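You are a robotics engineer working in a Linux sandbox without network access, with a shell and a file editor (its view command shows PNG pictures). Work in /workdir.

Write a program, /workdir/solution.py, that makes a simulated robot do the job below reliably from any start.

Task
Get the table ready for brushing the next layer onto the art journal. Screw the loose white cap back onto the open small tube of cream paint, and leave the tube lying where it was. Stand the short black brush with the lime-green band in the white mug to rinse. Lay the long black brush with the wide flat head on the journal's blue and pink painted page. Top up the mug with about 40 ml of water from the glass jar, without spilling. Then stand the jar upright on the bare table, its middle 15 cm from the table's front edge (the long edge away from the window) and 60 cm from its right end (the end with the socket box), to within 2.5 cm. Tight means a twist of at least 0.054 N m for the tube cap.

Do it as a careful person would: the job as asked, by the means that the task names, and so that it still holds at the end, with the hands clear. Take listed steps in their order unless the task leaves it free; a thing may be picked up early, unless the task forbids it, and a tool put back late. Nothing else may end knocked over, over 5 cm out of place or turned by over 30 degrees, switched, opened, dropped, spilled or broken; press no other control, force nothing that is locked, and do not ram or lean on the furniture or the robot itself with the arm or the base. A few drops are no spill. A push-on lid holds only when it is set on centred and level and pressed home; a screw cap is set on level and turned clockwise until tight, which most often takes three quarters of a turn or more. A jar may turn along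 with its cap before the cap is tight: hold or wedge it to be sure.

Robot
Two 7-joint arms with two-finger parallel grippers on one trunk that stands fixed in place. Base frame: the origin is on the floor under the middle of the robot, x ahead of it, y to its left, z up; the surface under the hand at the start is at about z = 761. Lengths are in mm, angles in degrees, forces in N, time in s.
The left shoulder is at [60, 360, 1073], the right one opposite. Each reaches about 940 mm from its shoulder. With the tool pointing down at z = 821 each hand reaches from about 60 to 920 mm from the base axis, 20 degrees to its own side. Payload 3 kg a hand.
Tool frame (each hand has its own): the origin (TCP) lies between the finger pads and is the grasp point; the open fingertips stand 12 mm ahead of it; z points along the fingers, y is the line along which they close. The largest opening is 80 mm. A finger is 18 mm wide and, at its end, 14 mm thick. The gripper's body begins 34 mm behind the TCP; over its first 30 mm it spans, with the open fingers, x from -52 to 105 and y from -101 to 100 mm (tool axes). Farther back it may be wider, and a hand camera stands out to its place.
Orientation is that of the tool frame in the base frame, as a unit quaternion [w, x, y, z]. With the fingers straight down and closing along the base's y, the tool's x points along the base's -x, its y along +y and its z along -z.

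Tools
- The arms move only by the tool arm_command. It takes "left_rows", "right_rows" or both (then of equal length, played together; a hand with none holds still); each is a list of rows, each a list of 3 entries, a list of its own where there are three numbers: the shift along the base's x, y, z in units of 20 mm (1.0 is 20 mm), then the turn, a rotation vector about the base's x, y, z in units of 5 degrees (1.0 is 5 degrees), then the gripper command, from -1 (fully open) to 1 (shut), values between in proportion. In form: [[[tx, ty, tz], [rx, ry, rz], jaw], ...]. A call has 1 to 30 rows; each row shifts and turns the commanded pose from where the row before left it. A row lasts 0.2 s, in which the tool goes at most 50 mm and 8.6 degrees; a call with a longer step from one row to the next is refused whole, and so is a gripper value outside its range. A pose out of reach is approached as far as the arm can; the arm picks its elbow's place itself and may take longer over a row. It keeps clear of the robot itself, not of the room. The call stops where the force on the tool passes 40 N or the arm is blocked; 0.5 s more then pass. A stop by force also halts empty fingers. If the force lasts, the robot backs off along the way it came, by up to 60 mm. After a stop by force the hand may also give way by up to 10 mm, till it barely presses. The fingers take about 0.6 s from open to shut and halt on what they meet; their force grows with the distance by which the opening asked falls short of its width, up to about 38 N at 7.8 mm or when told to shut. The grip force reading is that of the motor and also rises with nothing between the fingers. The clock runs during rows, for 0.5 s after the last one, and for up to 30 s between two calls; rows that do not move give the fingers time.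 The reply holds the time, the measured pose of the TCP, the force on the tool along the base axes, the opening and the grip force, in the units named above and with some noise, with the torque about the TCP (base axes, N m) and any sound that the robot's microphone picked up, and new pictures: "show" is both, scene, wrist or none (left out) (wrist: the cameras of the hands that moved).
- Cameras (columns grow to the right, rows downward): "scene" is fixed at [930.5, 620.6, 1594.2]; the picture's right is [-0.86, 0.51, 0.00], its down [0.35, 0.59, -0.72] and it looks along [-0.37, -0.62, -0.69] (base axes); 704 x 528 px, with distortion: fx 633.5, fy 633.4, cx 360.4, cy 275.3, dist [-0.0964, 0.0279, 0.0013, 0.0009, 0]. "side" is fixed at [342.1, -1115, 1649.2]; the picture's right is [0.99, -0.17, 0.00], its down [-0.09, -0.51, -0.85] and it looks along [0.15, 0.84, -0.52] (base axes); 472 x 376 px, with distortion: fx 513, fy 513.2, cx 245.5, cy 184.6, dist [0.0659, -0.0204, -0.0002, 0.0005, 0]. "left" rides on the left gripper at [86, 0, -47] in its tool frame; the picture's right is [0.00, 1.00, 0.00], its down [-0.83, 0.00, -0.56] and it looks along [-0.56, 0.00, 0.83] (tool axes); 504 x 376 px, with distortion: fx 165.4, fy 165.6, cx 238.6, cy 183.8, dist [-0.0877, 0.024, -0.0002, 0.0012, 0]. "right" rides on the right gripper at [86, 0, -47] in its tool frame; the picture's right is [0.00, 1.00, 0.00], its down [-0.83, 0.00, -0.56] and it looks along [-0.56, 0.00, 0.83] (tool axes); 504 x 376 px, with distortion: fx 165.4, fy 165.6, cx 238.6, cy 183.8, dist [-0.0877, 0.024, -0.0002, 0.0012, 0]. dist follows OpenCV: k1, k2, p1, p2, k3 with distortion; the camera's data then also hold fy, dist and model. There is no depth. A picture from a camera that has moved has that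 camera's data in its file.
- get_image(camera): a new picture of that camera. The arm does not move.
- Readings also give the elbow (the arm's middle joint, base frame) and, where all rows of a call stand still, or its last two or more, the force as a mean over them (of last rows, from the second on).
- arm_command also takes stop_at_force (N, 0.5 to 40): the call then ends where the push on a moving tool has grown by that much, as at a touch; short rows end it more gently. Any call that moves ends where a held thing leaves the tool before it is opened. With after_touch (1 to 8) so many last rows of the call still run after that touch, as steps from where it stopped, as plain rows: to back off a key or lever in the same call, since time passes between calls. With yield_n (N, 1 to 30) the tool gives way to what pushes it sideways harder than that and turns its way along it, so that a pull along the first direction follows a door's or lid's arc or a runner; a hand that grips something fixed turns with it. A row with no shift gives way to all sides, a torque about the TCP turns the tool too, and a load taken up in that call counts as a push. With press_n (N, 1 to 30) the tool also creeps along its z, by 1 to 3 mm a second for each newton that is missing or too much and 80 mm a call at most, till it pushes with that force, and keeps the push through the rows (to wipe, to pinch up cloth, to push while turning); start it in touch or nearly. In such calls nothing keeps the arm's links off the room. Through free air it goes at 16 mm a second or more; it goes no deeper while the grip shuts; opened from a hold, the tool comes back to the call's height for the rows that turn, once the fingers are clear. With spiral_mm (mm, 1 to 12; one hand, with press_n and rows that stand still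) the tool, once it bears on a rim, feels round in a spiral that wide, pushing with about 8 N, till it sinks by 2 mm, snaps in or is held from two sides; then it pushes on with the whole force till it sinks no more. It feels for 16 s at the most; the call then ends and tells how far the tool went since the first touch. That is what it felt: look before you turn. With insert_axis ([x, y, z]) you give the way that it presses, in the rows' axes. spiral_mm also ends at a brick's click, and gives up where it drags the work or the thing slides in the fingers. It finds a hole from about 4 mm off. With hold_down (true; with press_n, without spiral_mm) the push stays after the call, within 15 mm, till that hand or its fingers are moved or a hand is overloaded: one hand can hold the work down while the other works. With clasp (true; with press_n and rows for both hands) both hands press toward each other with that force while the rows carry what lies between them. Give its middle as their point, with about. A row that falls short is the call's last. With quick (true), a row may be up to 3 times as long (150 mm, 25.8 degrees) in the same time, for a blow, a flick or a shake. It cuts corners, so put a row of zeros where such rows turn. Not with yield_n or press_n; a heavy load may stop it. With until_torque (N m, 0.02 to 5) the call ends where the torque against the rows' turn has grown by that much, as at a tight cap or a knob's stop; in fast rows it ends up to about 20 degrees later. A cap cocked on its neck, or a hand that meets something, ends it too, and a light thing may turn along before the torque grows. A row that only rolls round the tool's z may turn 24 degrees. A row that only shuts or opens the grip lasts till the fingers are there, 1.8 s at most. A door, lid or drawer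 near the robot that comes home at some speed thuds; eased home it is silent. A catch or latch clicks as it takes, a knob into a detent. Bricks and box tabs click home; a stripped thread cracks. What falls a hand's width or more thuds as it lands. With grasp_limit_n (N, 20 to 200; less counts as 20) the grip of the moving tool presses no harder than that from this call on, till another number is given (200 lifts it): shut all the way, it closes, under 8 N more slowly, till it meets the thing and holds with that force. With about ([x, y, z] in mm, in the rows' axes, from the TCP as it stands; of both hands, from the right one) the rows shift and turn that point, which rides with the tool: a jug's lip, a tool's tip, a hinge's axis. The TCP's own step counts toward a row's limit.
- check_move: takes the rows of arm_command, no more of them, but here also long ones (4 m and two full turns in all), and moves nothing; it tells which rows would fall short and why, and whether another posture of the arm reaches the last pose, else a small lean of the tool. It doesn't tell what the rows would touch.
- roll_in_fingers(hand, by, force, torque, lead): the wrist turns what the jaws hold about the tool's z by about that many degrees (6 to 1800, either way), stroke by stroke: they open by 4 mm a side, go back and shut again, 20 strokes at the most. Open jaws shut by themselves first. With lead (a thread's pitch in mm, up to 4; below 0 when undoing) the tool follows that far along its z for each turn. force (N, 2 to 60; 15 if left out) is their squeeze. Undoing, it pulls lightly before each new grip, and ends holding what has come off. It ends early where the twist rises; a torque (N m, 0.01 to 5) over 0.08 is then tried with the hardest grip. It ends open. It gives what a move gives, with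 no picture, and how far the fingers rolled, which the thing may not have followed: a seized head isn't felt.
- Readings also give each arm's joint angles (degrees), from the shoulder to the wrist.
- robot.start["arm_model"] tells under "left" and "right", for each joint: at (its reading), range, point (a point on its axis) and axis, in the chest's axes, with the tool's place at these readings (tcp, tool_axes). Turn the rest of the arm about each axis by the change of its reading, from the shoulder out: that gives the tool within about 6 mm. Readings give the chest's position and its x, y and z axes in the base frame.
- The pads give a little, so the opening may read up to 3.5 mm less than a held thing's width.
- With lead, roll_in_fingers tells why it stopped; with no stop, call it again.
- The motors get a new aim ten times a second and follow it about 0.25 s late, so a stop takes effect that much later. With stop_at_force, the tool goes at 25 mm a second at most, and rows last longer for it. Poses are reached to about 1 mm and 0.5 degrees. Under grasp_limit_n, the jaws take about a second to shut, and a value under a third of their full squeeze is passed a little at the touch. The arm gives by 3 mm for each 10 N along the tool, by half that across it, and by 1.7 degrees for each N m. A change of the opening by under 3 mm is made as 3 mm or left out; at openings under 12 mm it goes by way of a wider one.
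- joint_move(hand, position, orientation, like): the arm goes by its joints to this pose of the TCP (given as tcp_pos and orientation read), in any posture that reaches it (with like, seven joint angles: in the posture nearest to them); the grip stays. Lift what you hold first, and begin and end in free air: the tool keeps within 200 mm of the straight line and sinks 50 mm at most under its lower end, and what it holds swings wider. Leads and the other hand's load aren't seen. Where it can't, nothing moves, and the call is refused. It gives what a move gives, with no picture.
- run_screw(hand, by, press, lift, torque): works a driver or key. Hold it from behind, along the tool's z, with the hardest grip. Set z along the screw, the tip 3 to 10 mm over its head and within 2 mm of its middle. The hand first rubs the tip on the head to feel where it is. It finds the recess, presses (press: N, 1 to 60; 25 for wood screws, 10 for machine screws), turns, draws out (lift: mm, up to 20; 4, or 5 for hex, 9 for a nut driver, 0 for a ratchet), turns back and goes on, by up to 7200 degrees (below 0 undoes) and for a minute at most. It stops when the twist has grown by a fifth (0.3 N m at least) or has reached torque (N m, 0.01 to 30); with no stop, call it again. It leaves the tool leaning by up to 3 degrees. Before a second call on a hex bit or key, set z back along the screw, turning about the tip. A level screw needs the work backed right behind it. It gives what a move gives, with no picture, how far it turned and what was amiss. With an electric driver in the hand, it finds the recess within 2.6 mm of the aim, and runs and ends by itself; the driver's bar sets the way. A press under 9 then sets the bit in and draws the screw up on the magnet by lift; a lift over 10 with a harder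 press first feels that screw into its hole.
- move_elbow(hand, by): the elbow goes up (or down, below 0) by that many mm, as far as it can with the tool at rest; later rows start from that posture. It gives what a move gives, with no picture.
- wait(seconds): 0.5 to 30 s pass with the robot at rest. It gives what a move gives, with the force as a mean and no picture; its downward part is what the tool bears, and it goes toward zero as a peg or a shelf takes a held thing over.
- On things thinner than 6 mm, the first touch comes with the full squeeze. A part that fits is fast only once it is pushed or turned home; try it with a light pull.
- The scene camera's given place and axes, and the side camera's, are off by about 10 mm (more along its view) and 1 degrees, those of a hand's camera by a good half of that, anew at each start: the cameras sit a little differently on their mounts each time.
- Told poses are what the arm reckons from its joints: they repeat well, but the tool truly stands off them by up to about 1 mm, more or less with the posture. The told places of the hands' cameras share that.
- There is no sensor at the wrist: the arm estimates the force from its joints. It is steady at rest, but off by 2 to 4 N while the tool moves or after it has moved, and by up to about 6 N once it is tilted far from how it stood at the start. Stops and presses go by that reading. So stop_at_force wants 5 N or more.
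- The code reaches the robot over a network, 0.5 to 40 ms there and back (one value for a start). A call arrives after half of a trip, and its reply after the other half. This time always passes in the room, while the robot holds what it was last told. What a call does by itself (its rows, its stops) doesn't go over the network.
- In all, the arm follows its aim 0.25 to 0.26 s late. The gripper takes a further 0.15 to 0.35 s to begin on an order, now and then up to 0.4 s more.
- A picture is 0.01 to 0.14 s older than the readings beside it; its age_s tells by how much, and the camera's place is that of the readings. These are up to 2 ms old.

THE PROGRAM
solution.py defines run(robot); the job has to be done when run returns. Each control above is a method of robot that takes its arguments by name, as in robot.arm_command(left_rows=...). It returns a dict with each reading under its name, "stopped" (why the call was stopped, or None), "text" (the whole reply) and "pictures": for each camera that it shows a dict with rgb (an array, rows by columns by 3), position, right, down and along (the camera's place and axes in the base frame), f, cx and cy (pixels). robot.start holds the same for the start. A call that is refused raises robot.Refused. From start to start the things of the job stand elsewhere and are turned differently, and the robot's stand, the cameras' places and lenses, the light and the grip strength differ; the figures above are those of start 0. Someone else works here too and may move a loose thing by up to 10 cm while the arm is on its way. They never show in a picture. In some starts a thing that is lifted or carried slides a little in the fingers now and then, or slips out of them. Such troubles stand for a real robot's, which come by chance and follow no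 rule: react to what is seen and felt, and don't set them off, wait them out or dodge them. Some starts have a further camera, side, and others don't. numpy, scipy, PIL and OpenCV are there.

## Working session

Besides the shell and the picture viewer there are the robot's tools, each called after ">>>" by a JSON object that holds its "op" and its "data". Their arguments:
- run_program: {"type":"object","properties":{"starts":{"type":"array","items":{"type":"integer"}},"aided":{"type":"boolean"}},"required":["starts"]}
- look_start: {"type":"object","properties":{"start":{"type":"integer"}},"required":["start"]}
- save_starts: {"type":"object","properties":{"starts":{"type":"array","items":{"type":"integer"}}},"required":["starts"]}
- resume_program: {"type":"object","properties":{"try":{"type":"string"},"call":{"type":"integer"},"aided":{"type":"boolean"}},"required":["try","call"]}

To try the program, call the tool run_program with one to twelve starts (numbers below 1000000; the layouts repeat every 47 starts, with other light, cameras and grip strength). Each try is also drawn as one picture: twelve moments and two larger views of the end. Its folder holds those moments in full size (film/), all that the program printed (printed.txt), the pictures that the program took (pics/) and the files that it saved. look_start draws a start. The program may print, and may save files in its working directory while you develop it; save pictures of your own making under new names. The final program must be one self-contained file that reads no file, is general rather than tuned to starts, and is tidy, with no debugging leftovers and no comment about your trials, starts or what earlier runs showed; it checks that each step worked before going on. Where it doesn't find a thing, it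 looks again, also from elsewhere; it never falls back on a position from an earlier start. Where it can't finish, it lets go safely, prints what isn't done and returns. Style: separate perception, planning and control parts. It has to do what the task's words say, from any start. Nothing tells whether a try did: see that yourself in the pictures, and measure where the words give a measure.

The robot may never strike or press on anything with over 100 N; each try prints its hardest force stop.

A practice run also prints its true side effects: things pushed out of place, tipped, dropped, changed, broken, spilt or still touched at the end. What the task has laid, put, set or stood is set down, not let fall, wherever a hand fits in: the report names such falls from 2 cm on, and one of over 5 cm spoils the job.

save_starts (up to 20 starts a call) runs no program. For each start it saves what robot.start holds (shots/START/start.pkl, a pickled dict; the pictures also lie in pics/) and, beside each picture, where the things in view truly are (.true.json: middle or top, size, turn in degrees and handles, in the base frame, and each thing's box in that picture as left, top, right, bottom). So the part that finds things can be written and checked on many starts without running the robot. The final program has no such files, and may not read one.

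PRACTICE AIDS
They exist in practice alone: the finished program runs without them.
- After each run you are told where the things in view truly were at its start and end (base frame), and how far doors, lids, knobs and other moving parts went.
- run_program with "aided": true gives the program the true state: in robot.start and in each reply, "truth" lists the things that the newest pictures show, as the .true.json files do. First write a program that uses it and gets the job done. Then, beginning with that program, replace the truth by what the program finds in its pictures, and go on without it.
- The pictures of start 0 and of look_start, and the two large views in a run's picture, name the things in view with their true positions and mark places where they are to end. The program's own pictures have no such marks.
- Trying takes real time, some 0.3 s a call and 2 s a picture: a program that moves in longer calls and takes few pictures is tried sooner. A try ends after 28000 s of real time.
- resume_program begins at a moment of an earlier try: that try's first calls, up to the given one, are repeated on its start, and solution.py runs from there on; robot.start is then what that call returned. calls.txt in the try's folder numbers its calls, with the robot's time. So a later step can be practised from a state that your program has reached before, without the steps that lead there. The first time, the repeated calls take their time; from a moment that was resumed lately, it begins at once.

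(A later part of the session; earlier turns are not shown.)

```bash
cd /workdir && cat src/p4_control.py
```

```text
# ======================================================================================
# Control
# ======================================================================================

SURVEY_HEIGHT = 245.0
SURVEY = {"left": [(410, 250, 0, -20, 0), (560, 110, -45, -12, 0), (650, 350, -20, -12, 0), (740, 110, 35, -10, 0),
                   (800, 200, 20, 25, 180)],
          "right": [(400, -190, 0, -22, 0), (400, -450, -80, -10, 0), (640, -330, -20, -12, 0), (570, -70, 45, -12, 0),
                    (760, -90, 70, -5, 0), (800, -260, 0, 25, 180)]}
SECOND_SURVEY = {"left": [(380, 420, -30, -15, 0), (400, 60, -20, -25, 0), (620, 230, 40, -20, 0), (760, 300, -40, 0, 0),
                          (790, 50, -15, 20, 180)],
                 "right": [(380, -330, 30, -15, 0), (520, -520, -20, -20, 0), (560, -200, -30, -20, 0), (740, -420, 40, 0, 0),
                           (800, -130, 15, 20, 180)]}
TRIES = 5
POUR_TOLERANCE = 9.0


class Mishap(Exception):
    """Something went otherwise than planned; the step may be tried again."""


@dataclass
class Load:
    """What a hand holds: its name, its width and where it sits in the hand."""
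    name: str
    width: float
    held: np.ndarray = None


class Hand:
    """One arm with its gripper and camera."""

    def __init__(self, robot, readings, side):
        self.robot, self.readings, self.side = robot, readings, side
        chest = pose(readings["chest position"], np.transpose(readings["chest axes"]))
        self.arm = Arm(readings["arm_model"][side], chest, side)
        self.jaw = -1.0
        self.load = None
        self.parked = False

    def reading(self, name):
        return np.asarray(self.readings[f"{self.side}_{name}"], float)

    @property
    def pose(self):
        return pose(self.reading("tcp_pos"), Rotation.from_quat(np.roll(self.reading("orientation"), -1)).as_matrix())

    @property
    def posture(self):
        return np.radians(self.reading("joint angles"))

    @property
    def width(self):
        return float(self.reading("grip_width"))

    def call(self, control, **arguments):
        try:
            reply = getattr(self.robot, control)(**arguments)
        except self.robot.Refused as refusal:
            raise Mishap(f"{control} was refused: {refusal}") from refusal
        self.readings.update(reply)
        self.check_load()
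        return reply

    def check_load(self):
        if self.load and self.width < 0.6 * self.load.width - 1:
            name, self.load = self.load.name, None
            raise Mishap(f"the {name} slipped out of the fingers")

    def command(self, rows, **options):
        return self.call("arm_command", **{f"{self.side}_rows": rows}, **options)["stopped"]

    def stay(self, count, **options):
        return self.command([[[0, 0, 0], [0, 0, 0], self.jaw]] * count, **options)

    def play(self, poses, **options):
        """Goes through the poses, one in each row; gives the reason if it was stopped."""
        self.parked = False
        poses = np.array([self.pose, *poses])
        rows = [[(shift / 20).tolist(), (spin / 5).tolist(), self.jaw] for shift, spin in zip(*difference(poses[:-1], poses[1:]))]
        for first in range(0, len(rows), 30):
            stopped = self.command(rows[first:first + 30], **options)
            if stopped:
                return stopped
        return None

    def glide(self, *goals, shift=45.0, spin=8.0):
        """Goes along straight lines through the goals, by at most this shift and spin in a row."""
        stopped = self.play(eased_steps([self.pose, *goals], shift, spin))
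        miss, twist = map(np.linalg.norm, difference(self.pose, goals[-1]))
        if stopped or miss > 12 or twist > 5:
            raise Mishap(stopped or f"the {self.side} hand fell short of its goal")

    def feel(self, goal, slow, force=6.0):
        """Goes to the goal, slowly for the last part, and stops at a touch. Gives the distance that was left."""
        shift = difference(self.pose, goal)[0]
        stages = [(shifted(goal, -unit(shift) * slow), 5.0)] if np.linalg.norm(shift) > slow + 3 else []
        for stage, step in stages + [(goal, 1.5)]:
            if self.play(eased_steps([self.pose, stage], step, 2.0), stop_at_force=force):
                break
        return float(difference(self.pose, goal)[0] @ unit(shift))

    def swing(self, goal, posture=None):
        """Goes by the joints to a pose at travel height."""
        self.parked = False
        posture = self.arm.postures(goal[None])[0][0] if posture is None else posture
        stopped = self.call("joint_move", hand=self.side, position=goal[:3, 3].tolist(), like=np.degrees(posture).tolist(),
                            orientation=np.roll(Rotation.from_matrix(goal[:3, :3]).as_quat(), 1).tolist())["stopped"]
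        if stopped:
            raise Mishap(stopped)

    def open(self, width):
        self.load, self.jaw = None, float(np.clip(1 - width / 40, -1, 1))
        self.stay(3)

    def shut(self):
        self.jaw = 1.0
        self.stay(3)

    def rise(self, table):
        """Goes straight up clear of all things, then to travel height."""
        here = self.pose
        if here[2, 3] < table + TRAVEL_HEIGHT - 20:
            clear = shifted(here, UP * max(0.0, table + 220 - here[2, 3]))
            self.play(eased_steps([here, clear, overhead(self.arm, clear, table + TRAVEL_HEIGHT)], 45.0, 8.0))
        if self.pose[2, 3] < table + TRAVEL_HEIGHT - 60:
            raise Mishap(f"the {self.side} hand could not rise")

    def park(self, table):
        if not self.parked:
            self.rise(table)
            self.swing(parking_pose(self.arm, table))
            self.parked = True

    def picture(self):
        self.call("wait", seconds=0.5)
        return self.robot.get_image(camera=self.side)["pictures"][self.side]


class Job:
    """The steps of the task. Each checks its result, and can be begun anew after a mishap."""

    def __init__(self, robot):
        readings = dict(robot.start)
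        self.hands = {side: Hand(robot, readings, side) for side in SIDES}
        self.arms = {side: hand.arm for side, hand in self.hands.items()}
        self.scene = Scene()
        self.sight = Sight(self.scene)
        self.tube_home = None
        self.first_volume = None

    def persist(self, step):
        """Tries a step until it is done; after a mishap all is put down and the table is surveyed again."""
        for attempt in range(TRIES):
            try:
                if attempt or not self.scene.things:
                    self.put_all_down()
                    self.survey()
                step()
                return True
            except Mishap as mishap:
                print(f"trouble: {mishap}")
        return False

    def finish(self):
        """Leaves both hands empty and clear of the table."""
        for _ in range(TRIES):
            try:
                self.put_all_down()
                for hand in self.hands.values():
                    hand.park(self.scene.table)
                return
            except Mishap as mishap:
                print(f"trouble: {mishap}")

    def put_all_down(self):
        ways = {"cap": self.put_cap_down, "tube": self.put_tube_home, "jar": self.put_jar_at_goal,
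                "short brush": self.lay_brush_aside, "long brush": self.lay_brush_aside}
        for hand in (self.hands["right"], self.hands["left"]):
            if hand.load:
                ways[hand.load.name](hand)

    # ---- looking and getting there

    def look(self, hand):
        picture = hand.picture()
        return self.sight.view(hand.side, picture, hand.pose, hand.width)

    def survey(self):
        views = []
        for tour in (SURVEY, SECOND_SURVEY):
            for side, stops in tour.items():
                views += self.look_around(self.hands[side], stops)
            missing = self.sight.take_in(views)
            if not missing:
                return
        raise Mishap("not found: " + ", ".join(missing))

    def look_around(self, hand, stops):
        self.make_way_for(hand)
        views = []
        for x, y, yaw, pitch, roll in stops:
            goal = pose([x, y, NOMINAL_TABLE + SURVEY_HEIGHT], tool_axes(yaw, pitch, roll))
            if not views or roll:
                hand.rise(NOMINAL_TABLE)
                hand.swing(overhead(hand.arm, goal, NOMINAL_TABLE + TRAVEL_HEIGHT))
            if not views:
                hand.open(80)
            hand.glide(goal)
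            views.append(self.look(hand))
        return views

    def make_way_for(self, hand):
        for other in self.hands.values():
            if other is not hand and not other.load:
                other.park(self.scene.table)

    def enter(self, route, name):
        """Brings the route's hand to the first pose of the route, in the planned posture."""
        if route is None:
            raise Mishap(f"there is no safe way for the {name}")
        hand = self.hands[route.side]
        self.make_way_for(hand)
        hand.rise(self.scene.table)
        hand.swing(route.poses["entry"], route.postures["entry"])
        return hand

    def close_in(self, name, plan):
        """Comes down to just over a thing, looking on the way; plans anew if something has been moved.

        Gives the hand, the route and the shift and turn by which the thing was found off its planned place.
        """
        for _ in range(TRIES):
            planned, route = dict(self.scene.things), plan()
            hand, views = self.enter(route, name), []
            if not hand.load:
                hand.open(route.opening)
            for stage in [stage for stage in ("entry", "above", "near") if stage in route.poses]:
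                if views:
                    hand.glide(route.poses[stage])
                views.append(self.look(hand))
                if not self.sight.follow(name, views):
                    raise Mishap(f"the {name} is no longer where it was")
                if any(spot.differs(planned[other]) for other, spot in self.scene.things.items()):
                    break
            else:
                return hand, route, displacement(name, planned[name], self.scene.things[name])
        raise Mishap(f"the {name} could not be approached")

    def grasp(self, hand, name, least, most, retreat):
        """Shuts the fingers on the thing between them and takes it off the map."""
        opening = hand.width
        hand.shut()
        width = hand.width
        if not least < width < most:
            hand.open(opening)
            hand.glide(retreat, shift=15.0)
            raise Mishap(f"the fingers closed to {width:.0f} mm on the {name}")
        hand.load = Load(name, width)
        del self.scene.things[name]

    def fetch(self, name, plan, least, most):
        """Takes a round thing or the tube and lifts it; gives the hand and its route."""
        hand, route, correction = self.close_in(name, plan)
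        near, final, lifted = (correction @ route.poses[stage] for stage in ("near", "final", "lifted"))
        hand.glide(near, between(near, final, 0.2), shift=15.0)
        if hand.feel(final, slow=6) > 3:
            hand.glide(near, shift=15.0)
            raise Mishap(f"the fingers met something on the way to the {name}")
        spot = self.scene.things[name]
        self.grasp(hand, name, least, most, near)
        if name == "tube" and self.tube_home is None:
            self.tube_home = spot
        hand.load.held = route.notes.get("held")
        hand.glide(lifted, shift=10.0)
        return hand, route

    def confirm(self, name, hand, expected, reach, views):
        """Checks that a thing that has been let go is seen where it should be."""
        self.scene.things[name] = expected
        if not self.sight.follow(name, views) or self.scene.things[name].distance(expected) > reach:
            raise Mishap(f"the {name} is not where it was put")

    # ---- the cap

    def cap_tube(self):
        scene, turner, holder = self.scene, self.hands["right"], self.hands["left"]
        if scene.capped and not scene.things["tube"].differs(self.tube_home, 20):
            return
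        if not scene.capped:
            _, route = self.fetch("cap", lambda: plan_cap_grip(turner.arm, scene), 30, 38)
            turner.glide(route.poses["waiting"], shift=25.0)
        _, route = self.fetch("tube", lambda: plan_tube_grip(holder.arm, scene), 30, 46)
        if not scene.capped:
            turner.check_load()
            holder.glide(*(route.poses[stage] for stage in ("turned", "tipped", "shown")), shift=20.0, spin=5.0)
            self.look(holder)
            self.screw_on(turner, holder, self.set_cap_on_neck(turner, holder))
        self.put_tube_home(holder)

    def set_cap_on_neck(self, turner, holder):
        """Looks at the neck from three sides and lowers the cap onto it; gives the neck's tip."""
        guess = carried(holder.pose, NECK_IN_HAND[None])[0]
        stops, views = neck_viewpoints(guess), []
        turner.glide(shifted(turner.pose, UP * (stops[0, 2, 3] + 25 - turner.pose[2, 3])), shifted(stops[0], UP * 25), shift=30.0)
        for stop in stops:
            turner.glide(stop)
            views.append(self.look(turner))
        holder.check_load()
        neck, cap = self.sight.neck(views, guess), self.sight.held_cap(views[-1])
        if neck is None or cap is None:
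            raise Mishap("the neck or the cap cannot be made out")
        touching = pose(neck - CAPPING_AXES @ cap, CAPPING_AXES)
        turner.glide(shifted(touching, UP * 16), shifted(touching, UP * 7), shift=12.0)
        gap = turner.feel(shifted(touching, -UP * 12), slow=19)
        print("  dbg cap", np.round(cap, 1), np.round(neck - guess, 1), round(gap, 1))
        turner.stay(5, press_n=6)
        return neck

    def screw_on(self, turner, holder, neck):
        cap, height, turner.load = turner.load, turner.pose[2, 3], None
        reply = turner.call("roll_in_fingers", hand=turner.side, by=720, force=20, torque=CAP_TORQUE, lead=CAP_LEAD)
        print("  dbg roll", reply["fingers rolled"], round(height - turner.pose[2, 3], 1), reply["stopped"])
        if "torque" not in (reply["stopped"] or "") or reply["fingers rolled"] < 250:
            turner.call("roll_in_fingers", hand=turner.side, by=-720, force=20, lead=-CAP_LEAD)
            turner.shut()
            turner.load = cap
            turner.glide(shifted(turner.pose, UP * 30), shift=5.0)
            raise Mishap("the cap did not run down its thread")
        self.scene.capped = True
        turner.open(70)
        turner.glide(shifted(turner.pose, UP * 40))
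        self.look(turner)
        holder.check_load()

    def put_cap_down(self, hand):
        waiting = waiting_pose(self.scene)
        height = max(hand.pose[2, 3] + 30, waiting[2, 3])
        hand.glide(shifted(hand.pose, UP * 30), shifted(waiting, UP * (height - waiting[2, 3])), waiting, shift=25.0)
        hand.feel(shifted(waiting, UP * (self.scene.table + CAP_GRIP_HEIGHT - waiting[2, 3])), slow=10)
        hand.open(56)
        hand.glide(waiting)

    def put_tube_home(self, hand):
        self.make_way_for(hand)
        route = plan_tube_return(hand.arm, self.scene, hand.pose, hand.posture, self.tube_home)
        if route is None:
            raise Mishap("there is no safe way to lay the tube down")
        hand.glide(*(route.poses[stage] for stage in ("tipped", "turned", "near")), shift=20.0, spin=5.0)
        hand.feel(route.poses["final"], slow=14)
        hand.open(66)
        hand.glide(route.poses["near"], shift=20.0)
        hand.glide(shifted(route.poses["near"], UP * 60))
        self.confirm("tube", hand, self.tube_home, 20, [self.look(hand)])

    # ---- the brushes

    def fetch_brush(self, name, plan):
        """Takes a lying brush; close to the journal, the fingers feel for the gap beside it."""
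        hand, route, _ = self.close_in(name, plan)
        (grip,), (held,), (to_journal,) = brush_grip(self.scene, name, route.notes["shape"][None])
        for _ in range(TRIES):
            hand.glide(shifted(grip, UP * 22), shifted(grip, UP * 16), shift=12.0)
            gap = hand.feel(grip, slow=16)
            print("  dbg", name, route.side, route.notes["shape"], "gap", round(gap, 1), to_journal.round(1))
            if gap < 3:
                break
            grip = shifted(grip, to_journal * (-1.3 if gap > 7 else 0.9))
            hand.glide(shifted(hand.pose, UP * 10))
        else:
            raise Mishap(f"the fingers did not get down beside the {name}")
        self.grasp(hand, name, 1.5, 20, route.poses["near"])
        hand.load.held = held
        hand.glide(shifted(grip, UP * 40), shift=12.0)
        return hand

    def lay_brush(self, hand, route, correction):
        name = hand.load.name
        near, final = correction @ route.poses["near"], correction @ route.poses["final"]
        hand.glide(near)
        hand.feel(final, slow=14)
        hand.open(route.opening)
        hand.glide(near, shift=20.0)
        hand.glide(shifted(near, UP * 80))
        laid = correction @ frame_of(Spot(*route.notes["middle"][:2], route.notes["yaw"]))
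        self.confirm(name, hand, Spot(*laid[:2, 3], yaw_of(laid[:3, 0])), 30, [self.look(hand)])

    def lay_brush_aside(self, hand):
        route = plan_laying_aside(hand.arm, self.scene, hand.load.name, hand.load.held)
        self.enter(route, hand.load.name).glide(route.poses["above"])
        self.lay_brush(hand, route, np.eye(4))

    def stand_short_brush(self):
        scene = self.scene
        if scene.standing_brush is not None:
            return
        sides = rate_leaning_sides(self.arms, scene)
        if plan_short_brush_grip(self.arms, scene, sides) is None:
            self.lay_brush_aside(self.fetch_brush("short brush", lambda: plan_any_brush_grip(self.arms, scene, "short brush")))
        hand = self.fetch_brush("short brush", lambda: plan_short_brush_grip(self.arms, scene, sides))
        _, route, correction = self.close_in("mug", lambda: plan_standing(hand.arm, scene, hand.load.held, sides))
        near, final, clear, away = (correction @ route.poses[stage] for stage in ("near", "final", "clear", "away"))
        hand.glide(near)
        gap = hand.feel(final, slow=8)
        print("  dbg stand", route.notes["azimuth"], route.notes["lean"], round(gap, 1), hand.width)
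        if gap > 15:
            hand.glide(near, shift=15.0)
            raise Mishap("the short brush did not go down into the mug")
        hand.open(route.opening)
        hand.glide(clear, shift=8.0)
        views = [self.look(hand)]
        hand.glide(away)
        scene.standing_brush = self.sight.standing_brush(views + [self.look(hand)])
        if scene.standing_brush is None:
            raise Mishap("the short brush is not seen in the mug")

    def lay_long_brush(self):
        scene = self.scene
        hand = self.fetch_brush("long brush", lambda: plan_long_brush_grip(self.arms, scene))
        _, route, correction = self.close_in("page", lambda: plan_laying_on_page(hand.arm, scene, hand.load.held))
        self.lay_brush(hand, route, correction)

    # ---- the water

    def pour_and_set_jar(self):
        scene = self.scene
        if plan_pouring(self.arms, scene) is None:
            self.put_jar_at_goal(self.fetch("jar", lambda: plan_jar_fetching(self.arms, scene), 55, 68)[0])
        hand, route = self.fetch("jar", lambda: plan_pouring(self.arms, scene), 64, 76)
        mug = scene.things["mug"]
        views = [self.look(hand)]
        for _ in range(3):
            self.sight.follow("mug", views)
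            if scene.things["mug"].distance(mug) > 20:
                raise Mishap("the mug has been moved")
            hand.glide(displacement("mug", mug, scene.things["mug"]) @ route.poses["beside"], shift=18.0, spin=4.0)
            views = [self.look(hand)]
            volume = self.water_in_hand(hand, views[0])
            self.first_volume = self.first_volume or volume
            owed = POUR_ML - (self.first_volume - volume)
            print("  dbg owed", round(owed, 1), round(volume, 1), route.side, route.notes["p"], route.notes["aside"], route.notes["lift"])
            if owed < POUR_TOLERANCE:
                break
            self.pour(hand, route, mug, volume, owed)
        self.put_jar_at_goal(hand)

    def water_in_hand(self, hand, view):
        hand.load.held = self.sight.held_jar(view, hand.load.held)
        return self.sight.water_volume(view, hand.load.held)

    def pour(self, hand, route, planned_mug, volume, amount):
        """Tips the jar to just short of its brim, checks the mug and the grip once more, and pours briskly."""
        def holding(tilts, **where):
            return tipped_jar(self.scene, route.notes["direction"], np.array(tilts), hand.load.held, route.notes["aside"], **where)

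        tilts = pouring_tilts(volume, amount)
        hand.glide(holding(LEANING_TILT, **LEANING), shift=12.0, spin=3.0)
        view = self.look(hand)
        if not self.sight.follow("mug", [view]) or self.scene.things["mug"].distance(planned_mug) > 20:
            raise Mishap("the mug has been moved")
        hand.glide(*holding(np.linspace(LEANING_TILT, tilts[0], 3)[1:]), shift=10.0, spin=2.5)
        hand.load.held = self.sight.held_jar(self.look(hand), hand.load.held)
        stopped = hand.play(holding(tilts[1:]))
        self.look(hand)
        hand.glide(*holding(np.linspace(tilts[0], LEANING_TILT, 3)[:2]), holding(LEANING_TILT, **LEANING), shift=12.0, spin=4.0)
        if stopped:
            raise Mishap(stopped)

    def put_jar_at_goal(self, hand):
        scene = self.scene
        route = plan_jar_setting(hand.arm, scene, hand.pose, hand.posture, hand.load.held, scene.jar_goal)
        if route is None:
            raise Mishap("there is no safe way to set the jar down")
        hand.glide(*(route.poses[stage] for stage in ("level", "midway", "above")), shift=20.0, spin=4.0)
        final = route.poses["final"] @ np.linalg.inv(hand.load.held) @ self.sight.held_jar(self.look(hand), hand.load.held)
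        hand.glide(shifted(final, UP * 20), shift=12.0, spin=4.0)
        hand.feel(shifted(final, -UP * 8), slow=18, force=5.0)
        hand.open(80)
        hand.glide(route.poses["clear"], shift=12.0)
        views = [self.look(hand)]
        hand.glide(route.poses["away"])
        self.confirm("jar", hand, scene.jar_goal, 12, views + [self.look(hand)])


def run(robot):
    job = Job(robot)
    steps = {"screw the cap onto the tube": job.cap_tube,
             "stand the short brush in the mug": job.stand_short_brush,
             "lay the long brush on the page": job.lay_long_brush,
             "top up the mug and stand the jar in its place": job.pour_and_set_jar}
    undone = list(itertools.dropwhile(lambda task: job.persist(steps[task]), steps))
    job.finish()
    print("not done: " + "; ".join(undone) if undone else "all done")
```

```bash
cd /workdir && sed -n 240,345p src/p3_planning.py
```

```text
    return {name: column[index] for name, column in table.items()}


def feasible_routes(options, relief, posture=None, batches=4, size=60):
    """Traces the most promising options. With a posture the routes begin in it, else in the best of several."""
    options, routes = options.screened(relief), []
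    names = list(options.poses)
    pivot = 0 if posture is not None else names.index(options.tightest)
    if posture is None and len(options.cost):
        options = options.subset(np.arange(min(len(options.cost), 1500)))
        options = options.subset(options.arm.postures(options.poses[options.tightest], np.zeros(len(options.cost)))[1] < 12)
    for first in range(0, min(len(options.cost), batches * size), size):
        if routes and min(route.cost for route in routes) < options.cost[first] + 1:
            break
        index = np.arange(first, min(first + size, len(options.cost)))
        if posture is None:
            index, swivels, twists = combinations(index, [-70.0, -35.0, 0.0, 35.0, 70.0], options.twists)
            q, error = options.arm.postures(options.poses[options.tightest][index], swivels, twists)
            usable = (error < 0.5) & np.isfinite(options.arm.strain(q, options.arm.forward(q)[1]))
            index, q = index[usable], q[usable]
        else:
            q = np.tile(posture, (len(index), 1))
        if not len(index):
            continue
        batch = options.subset(index)
        earlier, cost_before = batch.traced(relief, q, names[pivot::-1])
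        later, cost_after = batch.traced(relief, q, names[pivot:])
        cost = batch.cost + np.maximum(cost_before, cost_after)
        routes += [Route(options.arm.side, entries(batch.poses, i), entries(earlier | later, i), cost[i], options.opening,
                         entries(batch.notes, i))
                   for i in np.flatnonzero(np.isfinite(cost))]
    return sorted(routes, key=lambda route: route.cost)


def eased_steps(path, shift, spin):
    """Poses along straight lines through the path, at most this far apart, with a gentle start and end."""
    poses = []
    for a, b in zip(path, path[1:]):
        length = max(np.linalg.norm(part) / most for part, most in zip(difference(a, b), (shift, spin)))
        pace = np.ones(int(length) + 1 + 2 * (length > 2))
        pace[[0, -1]] = 0.5
        poses += [between(a, b, share) for share in np.cumsum(pace) / pace.sum()]
    return poses


def parking_pose(arm, table):
    outward = np.sign(arm.shoulder[1])
    return pose(arm.shoulder * [1, 1, 0] + [290, 170 * outward, table + TRAVEL_HEIGHT + 20], tool_axes(20 * outward))


def overhead(arm, poses, height):
    """Easy poses at the given height, from which the hand can come down to these poses."""
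    offset = poses[..., :3, 3] - arm.shoulder
    distance = np.linalg.norm(offset[..., :2], axis=-1, keepdims=True)
    position = arm.shoulder + offset * distance.clip(330, 700) / distance
    position[..., 2] = height
    fingers = poses[..., :3, 2]
    lean = np.degrees(np.arccos((-fingers[..., 2]).clip(-1, 1)))
    return pose(position, turn(unit(np.cross(UP, fingers)), 0.4 * lean) @ poses[..., :3, :3])


def descent(arm, table, final, approach):
    """The poses by which a hand comes from travel height to a final pose."""
    above = shifted(approach, UP * 90)
    return {"entry": overhead(arm, above, table + TRAVEL_HEIGHT), "above": above, "near": approach, "final": final}


def cheapest(route_lists):
    return min(itertools.chain(*route_lists), key=lambda route: route.cost, default=None)


def waiting_pose(scene):
    """Where the right hand waits with the cap, low over the bare table."""
    return pose([scene.jar_goal.x + 10, min(scene.jar_goal.y - 80, -230), scene.table + 55], tool_axes(40))


def neck_viewpoints(neck):
    """Tool poses from which the camera sees the upright neck past the held cap."""
    axes = tool_axes(CAPPING_YAW + np.array([-60.0, 55, 0]))
    return pose(neck - axes @ [30.0, 0, 34], axes)


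def plan_cap_grip(arm, scene):
    yaw, = combinations(np.arange(-120.0, 181, 15))
    grips = pose(scene.things["cap"].point(scene.table + CAP_GRIP_HEIGHT), tool_axes(yaw))
    poses = descent(arm, scene.table, grips, shifted(grips, UP * 45))
    neck = np.array([scene.jar_goal.x + 60, 60, scene.table + 200])
    later = {"waiting": waiting_pose(scene)} | {f"view {i}": stop for i, stop in enumerate(neck_viewpoints(neck))}
    poses |= {"lifted": poses["near"]} | {name: np.tile(stop, (len(yaw), 1, 1)) for name, stop in later.items()}
    return cheapest([feasible_routes(Options(arm, poses, np.abs(yaw - 20) / 180, 56, "final"), Relief(scene, ["cap"]))])


def tube_grip(scene, tube):
    return pose(tube.point(scene.table + TUBE_GRIP_HEIGHT, TUBE_GRIP_AHEAD), tool_axes(tube.yaw, TUBE_SLOPE))


def tube_transfer(level, other, round_about):
    """Two poses between a hold of the level tube and another hold of it, and the cost of that way round."""
    yaw = yaw_of(level[:, :3, 1]) - 90
    way = wrap(yaw_of(other[:, :3, 1]) - 90 - yaw)
    way = way - 360 * np.sign(way) * round_about
    pitch = np.degrees(np.arccos((-other[:, 2, 2]).clip(-1, 1)))
    turned, tipped = (pose((level + share * (other - level))[:, :3, 3] * [1, 1, 0] + UP * height[:, None], tool_axes(yaw + share * way, lean))
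                      for share, lean, height in ((0.45, TUBE_SLOPE, level[:, 2, 3] + 15), (0.8, pitch / 2, other[:, 2, 3])))
    return turned, tipped, np.where(np.abs(way) < 300, np.abs(way) / 180, np.inf)
```

```bash
cd /workdir && for f in dev/stub.py dev/truthscene.py dev/hooks.py dev/cam.py tmp/plantest.py tmp/lg.py tmp/ed.py tmp/mont.py; do echo "#### $f"; cat $f; done
```

```text
#### dev/stub.py
class Sight:
    def __init__(s,scene): s.scene=scene; s.n=0
    def view(s,side,pic,pose_,width): return pic
    def take_in(s,views):
        sc=truth_scene(list(TRUTH.values())); me=s.scene
        if me.jar_goal is None: me.clutter,me.jar_goal=sc.clutter,sc.jar_goal
        me.things=sc.things
        if me.capped: me.things.pop('cap',None)
        me.standing_brush=s.standing_brush(views)
        if me.standing_brush is not None: me.things.pop('short brush')
        return []
    def follow(s,name,views):
        for n,sp in spots_from_truth(list(TRUTH.values())).items():
            if n in s.scene.things: s.scene.things[n]=sp
        return True
    def held_cap(s,view):
        r=carried(np.linalg.inv(JOB[0].hands['right'].pose),np.array([TRUTH['cap']['centre']]))[0]; return r+[0,0,9]
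    def neck(s,views,guess):
        t=TRUTH['small cream paint tube']; return np.array(t['centre'])+UP*66
    def standing_brush(s,views):
        t=TRUTH['lime-banded brush']
        if t['centre'][2]<820: return None
        a=heading(t['yaw'])*np.cos(np.radians(t['tilt']))-UP*np.sin(np.radians(t['tilt']))
        return np.array(t['centre'])+np.array([[92.],[-82]])*a
    def held_jar(s,view,held): return held
    def water_volume(s,view,held):
        s.n+=1; return 199. if s.n==1 else 159.
#### dev/truthscene.py
def spots_from_truth(T):
    S={}
    for t in T:
        n=t['name']; c=t.get('centre')
        if n=='small cream paint tube': S['tube']=Spot(c[0],c[1],t['yaw']+90)
        elif n=='tube cap' and 33<t['size'][0]<40 and t['size'][2]<25: S['cap']=Spot(c[0],c[1])
        elif n in('lime-banded brush','wide flat brush'):
            p=np.array(c)+heading(t['yaw'])*(5.5 if 'lime' in n else 8); S['short brush' if 'lime' in n else 'long brush']=Spot(p[0],p[1],t['yaw'])
        elif n=='rinsing mug':
            p=np.array(c)-heading(t['yaw']+90)*16.5; S['mug']=Spot(p[0],p[1],t['yaw']+90)
        elif n=='water jar': S['jar']=Spot(c[0],c[1])
        elif n=='art journal': S['page']=Spot(c[0],c[1],t['yaw']+90)
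    return S
def truth_clutter(dx,dy):
    r=Relief(Scene()); o=np.array([dx,dy,0.])
    r.add_rod(np.array([640,-375,55.])+o,np.array([845,-367,55.])+o,27)
    for a,b in (([610,278,15],[780,300,36]),([610,340,15],[780,340,36]),([745,258,36],[880,255,15])): r.add_rod(np.array(a)+o,np.array(b)+o,26)
    r.add_rod(np.array([645,210,22.])+o,np.array([695,210,22.])+o,22)
    return r.height[::2,::2].copy()
def truth_scene(T):
    S=spots_from_truth(T); dx,dy=round((S['page'].x-667)/50)*50,round((S['page'].y-122)/50)*50
    S.setdefault('cap',Spot(400+dx,40+dy)); S.setdefault('tube',Spot(430+dx,180+dy))
    return Scene(761.,S,truth_clutter(dx,dy),None,Spot(365+dx,-150+dy))
#### dev/hooks.py


# ---- development hooks
import pickle,sys,time,traceback
TRUTH={}; LOOKS=[]; JOB=[]; NCALL=[0]; LOG=[]
WATCH=('small cream paint tube','lime-banded brush','wide flat brush','rinsing mug','water jar','art journal','cap')
class Spy:
    def __init__(s,robot):
        s.r=robot; s.start=robot.start; s.Refused=robot.Refused; s.note(robot.start)
    def note(s,r):
        for t in r.get('truth') or []:
            n=t['name']
            if n=='tube cap': n='cap' if 33<max(t['size'])<40 and min(t['size'])>17 and sorted(t['size'])[1]>33 else 'othercap'
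            o=TRUTH.get(n)
            if o and n in WATCH and JOB and np.linalg.norm(np.subtract(o['centre'],t['centre']))>12:
                d=[np.round(h.pose[:3,3]-o['centre']) for h in JOB[0].hands.values()]
                if all(np.linalg.norm(x)>30 or h.jaw<1 for x,h in zip(d,JOB[0].hands.values())) and all(h.jaw<1 for h in JOB[0].hands.values()): print('  MOVED',n,o['centre'],o['yaw'],'->',t['centre'],t['yaw'],'call',NCALL[0],'hands',*d)
            TRUTH[n]=t
    def __getattr__(s,n):
        f=getattr(s.r,n)
        def g(**k):
            NCALL[0]+=1; r=f(**k); s.note(r)
            LOG.append((NCALL[0],n,k,{a:b for a,b in r.items() if a not in('pictures',)}))
            for l in r['text'].split('\n'):
                if any(w in l for w in('sound','hear','thud','click','crack')): print('  SOUND',NCALL[0],l[:150])
            if r.get('stopped') and 'stop_at_force' not in k: print('  STOP',NCALL[0],n,r['stopped'])
            if n=='get_image':
                fr=sys._getframe(); names=[]
                while fr: names.append(fr.f_code.co_name); fr=fr.f_back
                names=[x for x in names if x not in('g','picture','look','<listcomp>','<lambda>')]
                h=JOB[0].hands.get(k['camera'])
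                LOOKS.append(dict(call=NCALL[0],side=k['camera'],pic=r['pictures'][k['camera']],truth=r.get('truth'),where=names[:names.index('run')][::-1] if 'run' in names else names,
                    poses={a:b.pose for a,b in JOB[0].hands.items()},pose=h.pose if h else None,width=h.width if h else None,t=JOB[0].hands['left'].readings['t'],things=dict((a,(b.x,b.y,b.yaw)) for a,b in JOB[0].scene.things.items())))
            return r
        return g
_init=Job.__init__
def _i(self,robot): _init(self,robot); JOB.append(self)
Job.__init__=_i
_run=run
def run(robot):
    t0=time.process_time()
    try: _run(Spy(robot))
    except Exception: traceback.print_exc(limit=-3,file=sys.stdout)
    finally:
        pickle.dump(LOOKS,open('looks.pkl','wb')); pickle.dump(LOG,open('log.pkl','wb')); print('cpu',round(time.process_time()-t0))
#### dev/cam.py
import numpy as np, cv2
from scipy.spatial.transform import Rotation as Rot
from scipy.optimize import least_squares
class View:
    def __init__(s,pic,fix=None):
        s.rgb=pic['rgb']; s.pic=pic
        s.K=np.array([[pic['f'],0,pic['cx']],[0,pic.get('fy',pic['f']),pic['cy']],[0,0,1.]]); s.dist=np.array(pic.get('dist',np.zeros(5)),float)
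        s.R0=Rot.from_matrix(np.array([pic['right'],pic['down'],pic['along']]).T).as_matrix(); s.p0=np.array(pic['position'],float)
        s.setfix(np.zeros(6) if fix is None else fix)
    def setfix(s,x):
        s.R=s.R0@Rot.from_rotvec(np.radians(x[3:6])).as_matrix(); s.p=s.p0+s.R0@x[:3]
    def project(s,P):
        c=(np.asarray(P,float)-s.p)@s.R; z=np.maximum(c[...,2],1e-6); x,y=c[...,0]/z,c[...,1]/z
        r2=x*x+y*y; k1,k2,p1,p2,k3=s.dist; bad=(c[...,2]<1)|(r2>6); r2=np.minimum(r2,6); f=1+r2*(k1+r2*(k2+r2*k3))
        u=s.K[0,0]*(x*f+2*p1*x*y+p2*(r2+2*x*x))+s.K[0,2]; v=s.K[1,1]*(y*f+p1*(r2+2*y*y)+2*p2*x*y)+s.K[1,2]
        return np.where(bad[...,None],-1e4,np.stack([u,v],-1))
    def rays(s,uv):
        uv=np.asarray(uv,float); n=cv2.undistortPointsIter(uv.reshape(-1,1,2),s.K,s.dist,None,None,(3,40,1e-9)).reshape(uv.shape)
        return np.concatenate([n,np.ones(uv.shape[:-1]+(1,))],-1)@s.R.T
    def plane(s,uv,z):
        d=s.rays(uv); return s.p+d*((z-s.p[2])/d[...,2])[...,None]
    def sample(s,P,img=None):
        uv=s.project(P).astype(np.float32); img=s.rgb if img is None else img
        sh=uv.shape[:-1]; u=uv.reshape(-1,sh[-1],2)
        out=cv2.remap(img,u[...,0],u[...,1],cv2.INTER_CUBIC)
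        return out.reshape(sh+img.shape[2:]),uv
    def ortho(s,x0,x1,y0,y1,z,res):
        X,Y=np.meshgrid(np.arange(x1,x0,-res),np.arange(y1,y0,-res),indexing='ij'); P=np.stack([X,Y,X*0+z],-1)
        im,uv=s.sample(P); h,w=s.rgb.shape[:2]
        ok=(uv[...,0]>2)&(uv[...,0]<w-3)&(uv[...,1]>2)&(uv[...,1]<h-3)
        if s.K[0,0]<300: ok&=(uv[...,1]<230)|((uv[...,1]<300)&((uv[...,0]<60)|(uv[...,0]>410)))
        return im,ok,P
def matches(a,b,z,win):
    res=max(.6,min(a.p[2],b.p[2])-z)/200 if False else max(a.p[2]-z,b.p[2]-z)/200
    c=(a.p+b.p)/2; S=260*res
    box=(c[0]-S,c[0]+S,c[1]-S,c[1]+S,z,res)
    G=[]
    for v in (a,b):
        im,ok,P=v.ortho(*box); g=im.astype(np.float32); g=np.log(g+20); g=cv2.GaussianBlur(g,(0,0),.8)-cv2.GaussianBlur(g,(0,0),5)
        ok&=np.linalg.norm(P[...,:2]-v.p[:2],axis=-1)<1.5*(v.p[2]-z)
        G.append((g,ok))
    r=9; w=int(win/res)+2
    m=cv2.erode((G[0][1]&G[1][1]).astype(np.uint8),np.ones((2*r+5,2*r+5)))
    m[:r+w+1]=0;m[-r-w-1:]=0;m[:,:r+w+1]=0;m[:,-r-w-1:]=0
    pts=cv2.goodFeaturesToTrack(G[0][0][...,1].copy(),150,.003,10,mask=m,blockSize=7)
    A=[];B=[]
    for x,y in ([] if pts is None else pts[:,0].astype(int)):
        c=cv2.matchTemplate(G[1][0][y-r-w:y+r+w+1,x-r-w:x+r+w+1],G[0][0][y-r:y+r+1,x-r:x+r+1],cv2.TM_CCOEFF_NORMED)
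        i,j=np.unravel_index(c.argmax(),c.shape)
        if c[i,j]<.75 or min(i,j)==0 or max(i,j)==2*w: continue
        di=(c[i-1,j]-c[i+1,j])/(2*(c[i-1,j]-2*c[i,j]+c[i+1,j])); dj=(c[i,j-1]-c[i,j+1])/(2*(c[i,j-1]-2*c[i,j]+c[i,j+1]))
        A.append(P[y,x]); B.append(P[y,x]-res*np.array([i+di-w,j+dj-w,0]))
    if len(A)<5: return None
    return a.project(np.array(A)),b.project(np.array(B)),res
def calibrate(views,z=761.,verbose=False):
    x=np.zeros(7); x[6]=z
    for win in (25,6,4):
        for v in views: v.setfix(x)
        M=[(a,b,m) for i,a in enumerate(views) for b in views[i+1:] for m in [matches(a,b,x[6],win)] if m]
        def f(x):
            for v in views: v.setfix(x)
            return np.concatenate([((a.plane(m[0],x[6])-b.plane(m[1],x[6]))[:,:2]/m[2]).ravel() for a,b,m in M]+[x[:3]/6,x[3:6]/.6,[(x[6]-z)/3]])
        x=least_squares(f,x,loss='cauchy',f_scale=1 if win>10 else .4).x
        if verbose: print(x.round(2),sum(len(m[0]) for _,_,m in M),np.median(abs(f(x))).round(2))
    for v in views: v.setfix(x)
    return x
#### tmp/plantest.py
import sys,time,pickle,json,glob
for f in ('src/p1_geometry.py','src/p3_planning.py','dev/truthscene.py'): exec(compile(open('/workdir/'+f).read(),f,'exec'))
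def load(i):
    S=pickle.load(open(f'/workdir/shots/{i}/start.pkl','rb'))
    T=[t for f in glob.glob(f'/workdir/shots/{i}/pics/*.true.json') for t in json.load(open(f))['things']]
    chest=pose(S['chest position'],np.eye(3))
    return truth_scene(T),{s:Arm(S['arm_model'][s],chest,s) for s in SIDES}
def d(r,*k):
    if r is None: return 'NONE'
    f=r.poses['final']; return f"{r.side[0]} c{r.cost:.1f} p{np.degrees(np.arccos(np.clip(-f[2,2],-1,1))):.0f} "+' '.join(str(np.round(r.notes[x]).astype(int)).replace('  ',' ').replace('  ',' ') for x in k)
def whole(sc,arms):
    t0=time.time(); o=[]
    o.append(d(plan_cap_grip(arms['right'],sc))); sc.things.pop('cap'); r=plan_tube_grip(arms['left'],sc); o.append(d(r))
    if r: o.append(d(plan_tube_return(arms['left'],sc,r.poses['shown'],r.postures['shown'],sc.things['tube'])))
    az=rate_leaning_sides(arms,sc)
    g=plan_short_brush_grip(arms,sc,az); o.append('lime '+d(g,'shape'))
    if not g:
        g=plan_any_brush_grip(arms,sc,'short brush'); o.append('aside '+d(g,'shape'))
        sc.things['short brush']=Spot(sc.jar_goal.x+40,sc.jar_goal.y,0)
        g=plan_short_brush_grip(arms,sc,az); o.append('lime '+d(g,'shape'))
    if g:
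        s=plan_standing(arms[g.side],sc,g.notes['held'],az); o.append(d(s,'azimuth','lean')+f" az{az[int(s.notes['azimuth']/30)]:.1f}"); sc.standing_brush=leaning_brush(sc,s.notes['azimuth'],np.array(37.))
    sc.things.pop('short brush')
    g=plan_long_brush_grip(arms,sc); o.append('wide '+d(g,'shape'))
    sc.things['long brush']=replace(sc.things['page'],yaw=27.)
    p=plan_pouring(arms,sc); o.append('pour '+d(p,"p","aside",'lift'))
    if not p:
        o.append('fetch '+d(plan_jar_fetching(arms,sc))); sc.things['jar']=sc.jar_goal; o.append(d(plan_pouring(arms,sc),'p','aside','lift'))
    return '|'.join(o)+f' {time.time()-t0:.0f}s'
if __name__=='__main__':
  for i in map(int,sys.argv[1:]): print(i,whole(*load(i)),flush=True)
#### tmp/lg.py
import pickle,sys,glob,numpy as np
sys.path.insert(0,'/workdir/tmp')
from mont import mont
def rundir(n):
    n=str(n).split('_'); return glob.glob(f'/workdir/runs/{int(n[0]):03d}_'+(f'start{n[1]}' if len(n)>1 else '*'))[0]
def looks(n): return pickle.load(open(rundir(n)+'/looks.pkl','rb'))
def calls(n): return pickle.load(open(rundir(n)+'/log.pkl','rb'))
def log(n,a=0,b=9999,side='left',thing=None):
    for c,name,k,r in calls(n):
        if a<=c<=b and name not in('get_image','wait'):
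            t=[(x['centre'],x['yaw'],x['tilt']) for x in r.get('truth') or [] if thing and thing in x['name'] and 'tilt' in x and 'bristles' not in x['name']]
            print(c,name[:5],r.get('t'),r.get(side+'_tcp_pos'),'w',r.get(side+'_grip_width'),r.get(side+'_grip_force'),'F',r.get(side+'_ft_force'),(r.get('stopped') or '')[:30],*t)
def track(n,thing):
    o=None
    for c,name,k,r in calls(n):
        for x in r.get('truth') or []:
            if x['name']==thing:
                s=(x['centre'],x['yaw'],x['tilt'])
                if s!=o: print(c,name[:5],r.get('t'),*s)
                o=s
def index(n):
    print(' '.join(f"{i}:{l['call']}{l['side'][0]}-{l['where'][-1][:9]}" for i,l in enumerate(looks(n))))
def sheet(n,sel,cols=3,scale=1,crop=None,out='/workdir/tmp/m1.png'):
    L=looks(n); L=[L[i] for i in sel] if not callable(sel) else [l for l in L if sel(l)]
    mont([np.ascontiguousarray(l['pic']['rgb'][:,:,::-1]) for l in L],cols,out,scale,crop,[f"{l['call']} {l['side'][0]} {l['where'][-1]}" for l in L])
from scipy.spatial.transform import Rotation as Rot
def inhand(n,side,thing,a=0,b=9999):
    for c,name,k,r in calls(n):
        if a<=c<=b and name not in('get_image',):
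            for x in r.get('truth') or []:
                if x['name']==thing:
                    R=Rot.from_quat(np.roll(r[side+'_orientation'],-1)).as_matrix(); p=np.array(r[side+'_tcp_pos'])
                    print(c,name[:5],r['t'],p,'in hand',(R.T@(np.array(x['centre'])-p)).round(1),'tilt',x['tilt'],'yaw',x['yaw'],'w',r[side+'_grip_width'],'F',r[side+'_ft_force'],'T',r[side+'_wrist_torque'])
#### tmp/ed.py
import sys
def sub(f,a,b,count=1):
    s=open(f).read()
    assert s.count(a)>=1,('missing',a[:70])
    assert count!=1 or s.count(a)==1,('ambiguous',a[:70])
    open(f,'w').write(s.replace(a,b))
def block(f,start,end,new):
    s=open(f).read(); assert s.count(start)==1,('start',start,s.count(start)); i=s.index(start); j=s.index(end,i+1) if end else len(s)
    open(f,'w').write(s[:i]+new+s[j:])
G,V,P,C=['/workdir/src/'+n for n in('p1_geometry.py','p2_perception.py','p3_planning.py','p4_control.py')]
#### tmp/mont.py
import sys, numpy as np, cv2
def mont(files, cols, out, scale=1.0, crop=None, labels=None):
    ims=[]
    for i,f in enumerate(files):
        im=cv2.imread(f) if isinstance(f,str) else f
        if im is None: continue
        if crop: im=im[crop[1]:crop[3],crop[0]:crop[2]]
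        im=cv2.resize(im,None,fx=scale,fy=scale,interpolation=cv2.INTER_CUBIC if scale>1 else cv2.INTER_AREA)
        l=labels[i] if labels else (f if isinstance(f,str) else str(i))
        cv2.putText(im,str(l)[-40:],(3,14),0,0.5,(0,255,255),1)
        ims.append(im)
    h=max(i.shape[0] for i in ims); w=max(i.shape[1] for i in ims)
    rows=(len(ims)+cols-1)//cols
    M=np.zeros((rows*h,cols*w,3),np.uint8)
    for k,im in enumerate(ims):
        M[k//cols*h:k//cols*h+im.shape[0],k%cols*w:k%cols*w+im.shape[1]]=im
    cv2.imwrite(out,M)
```

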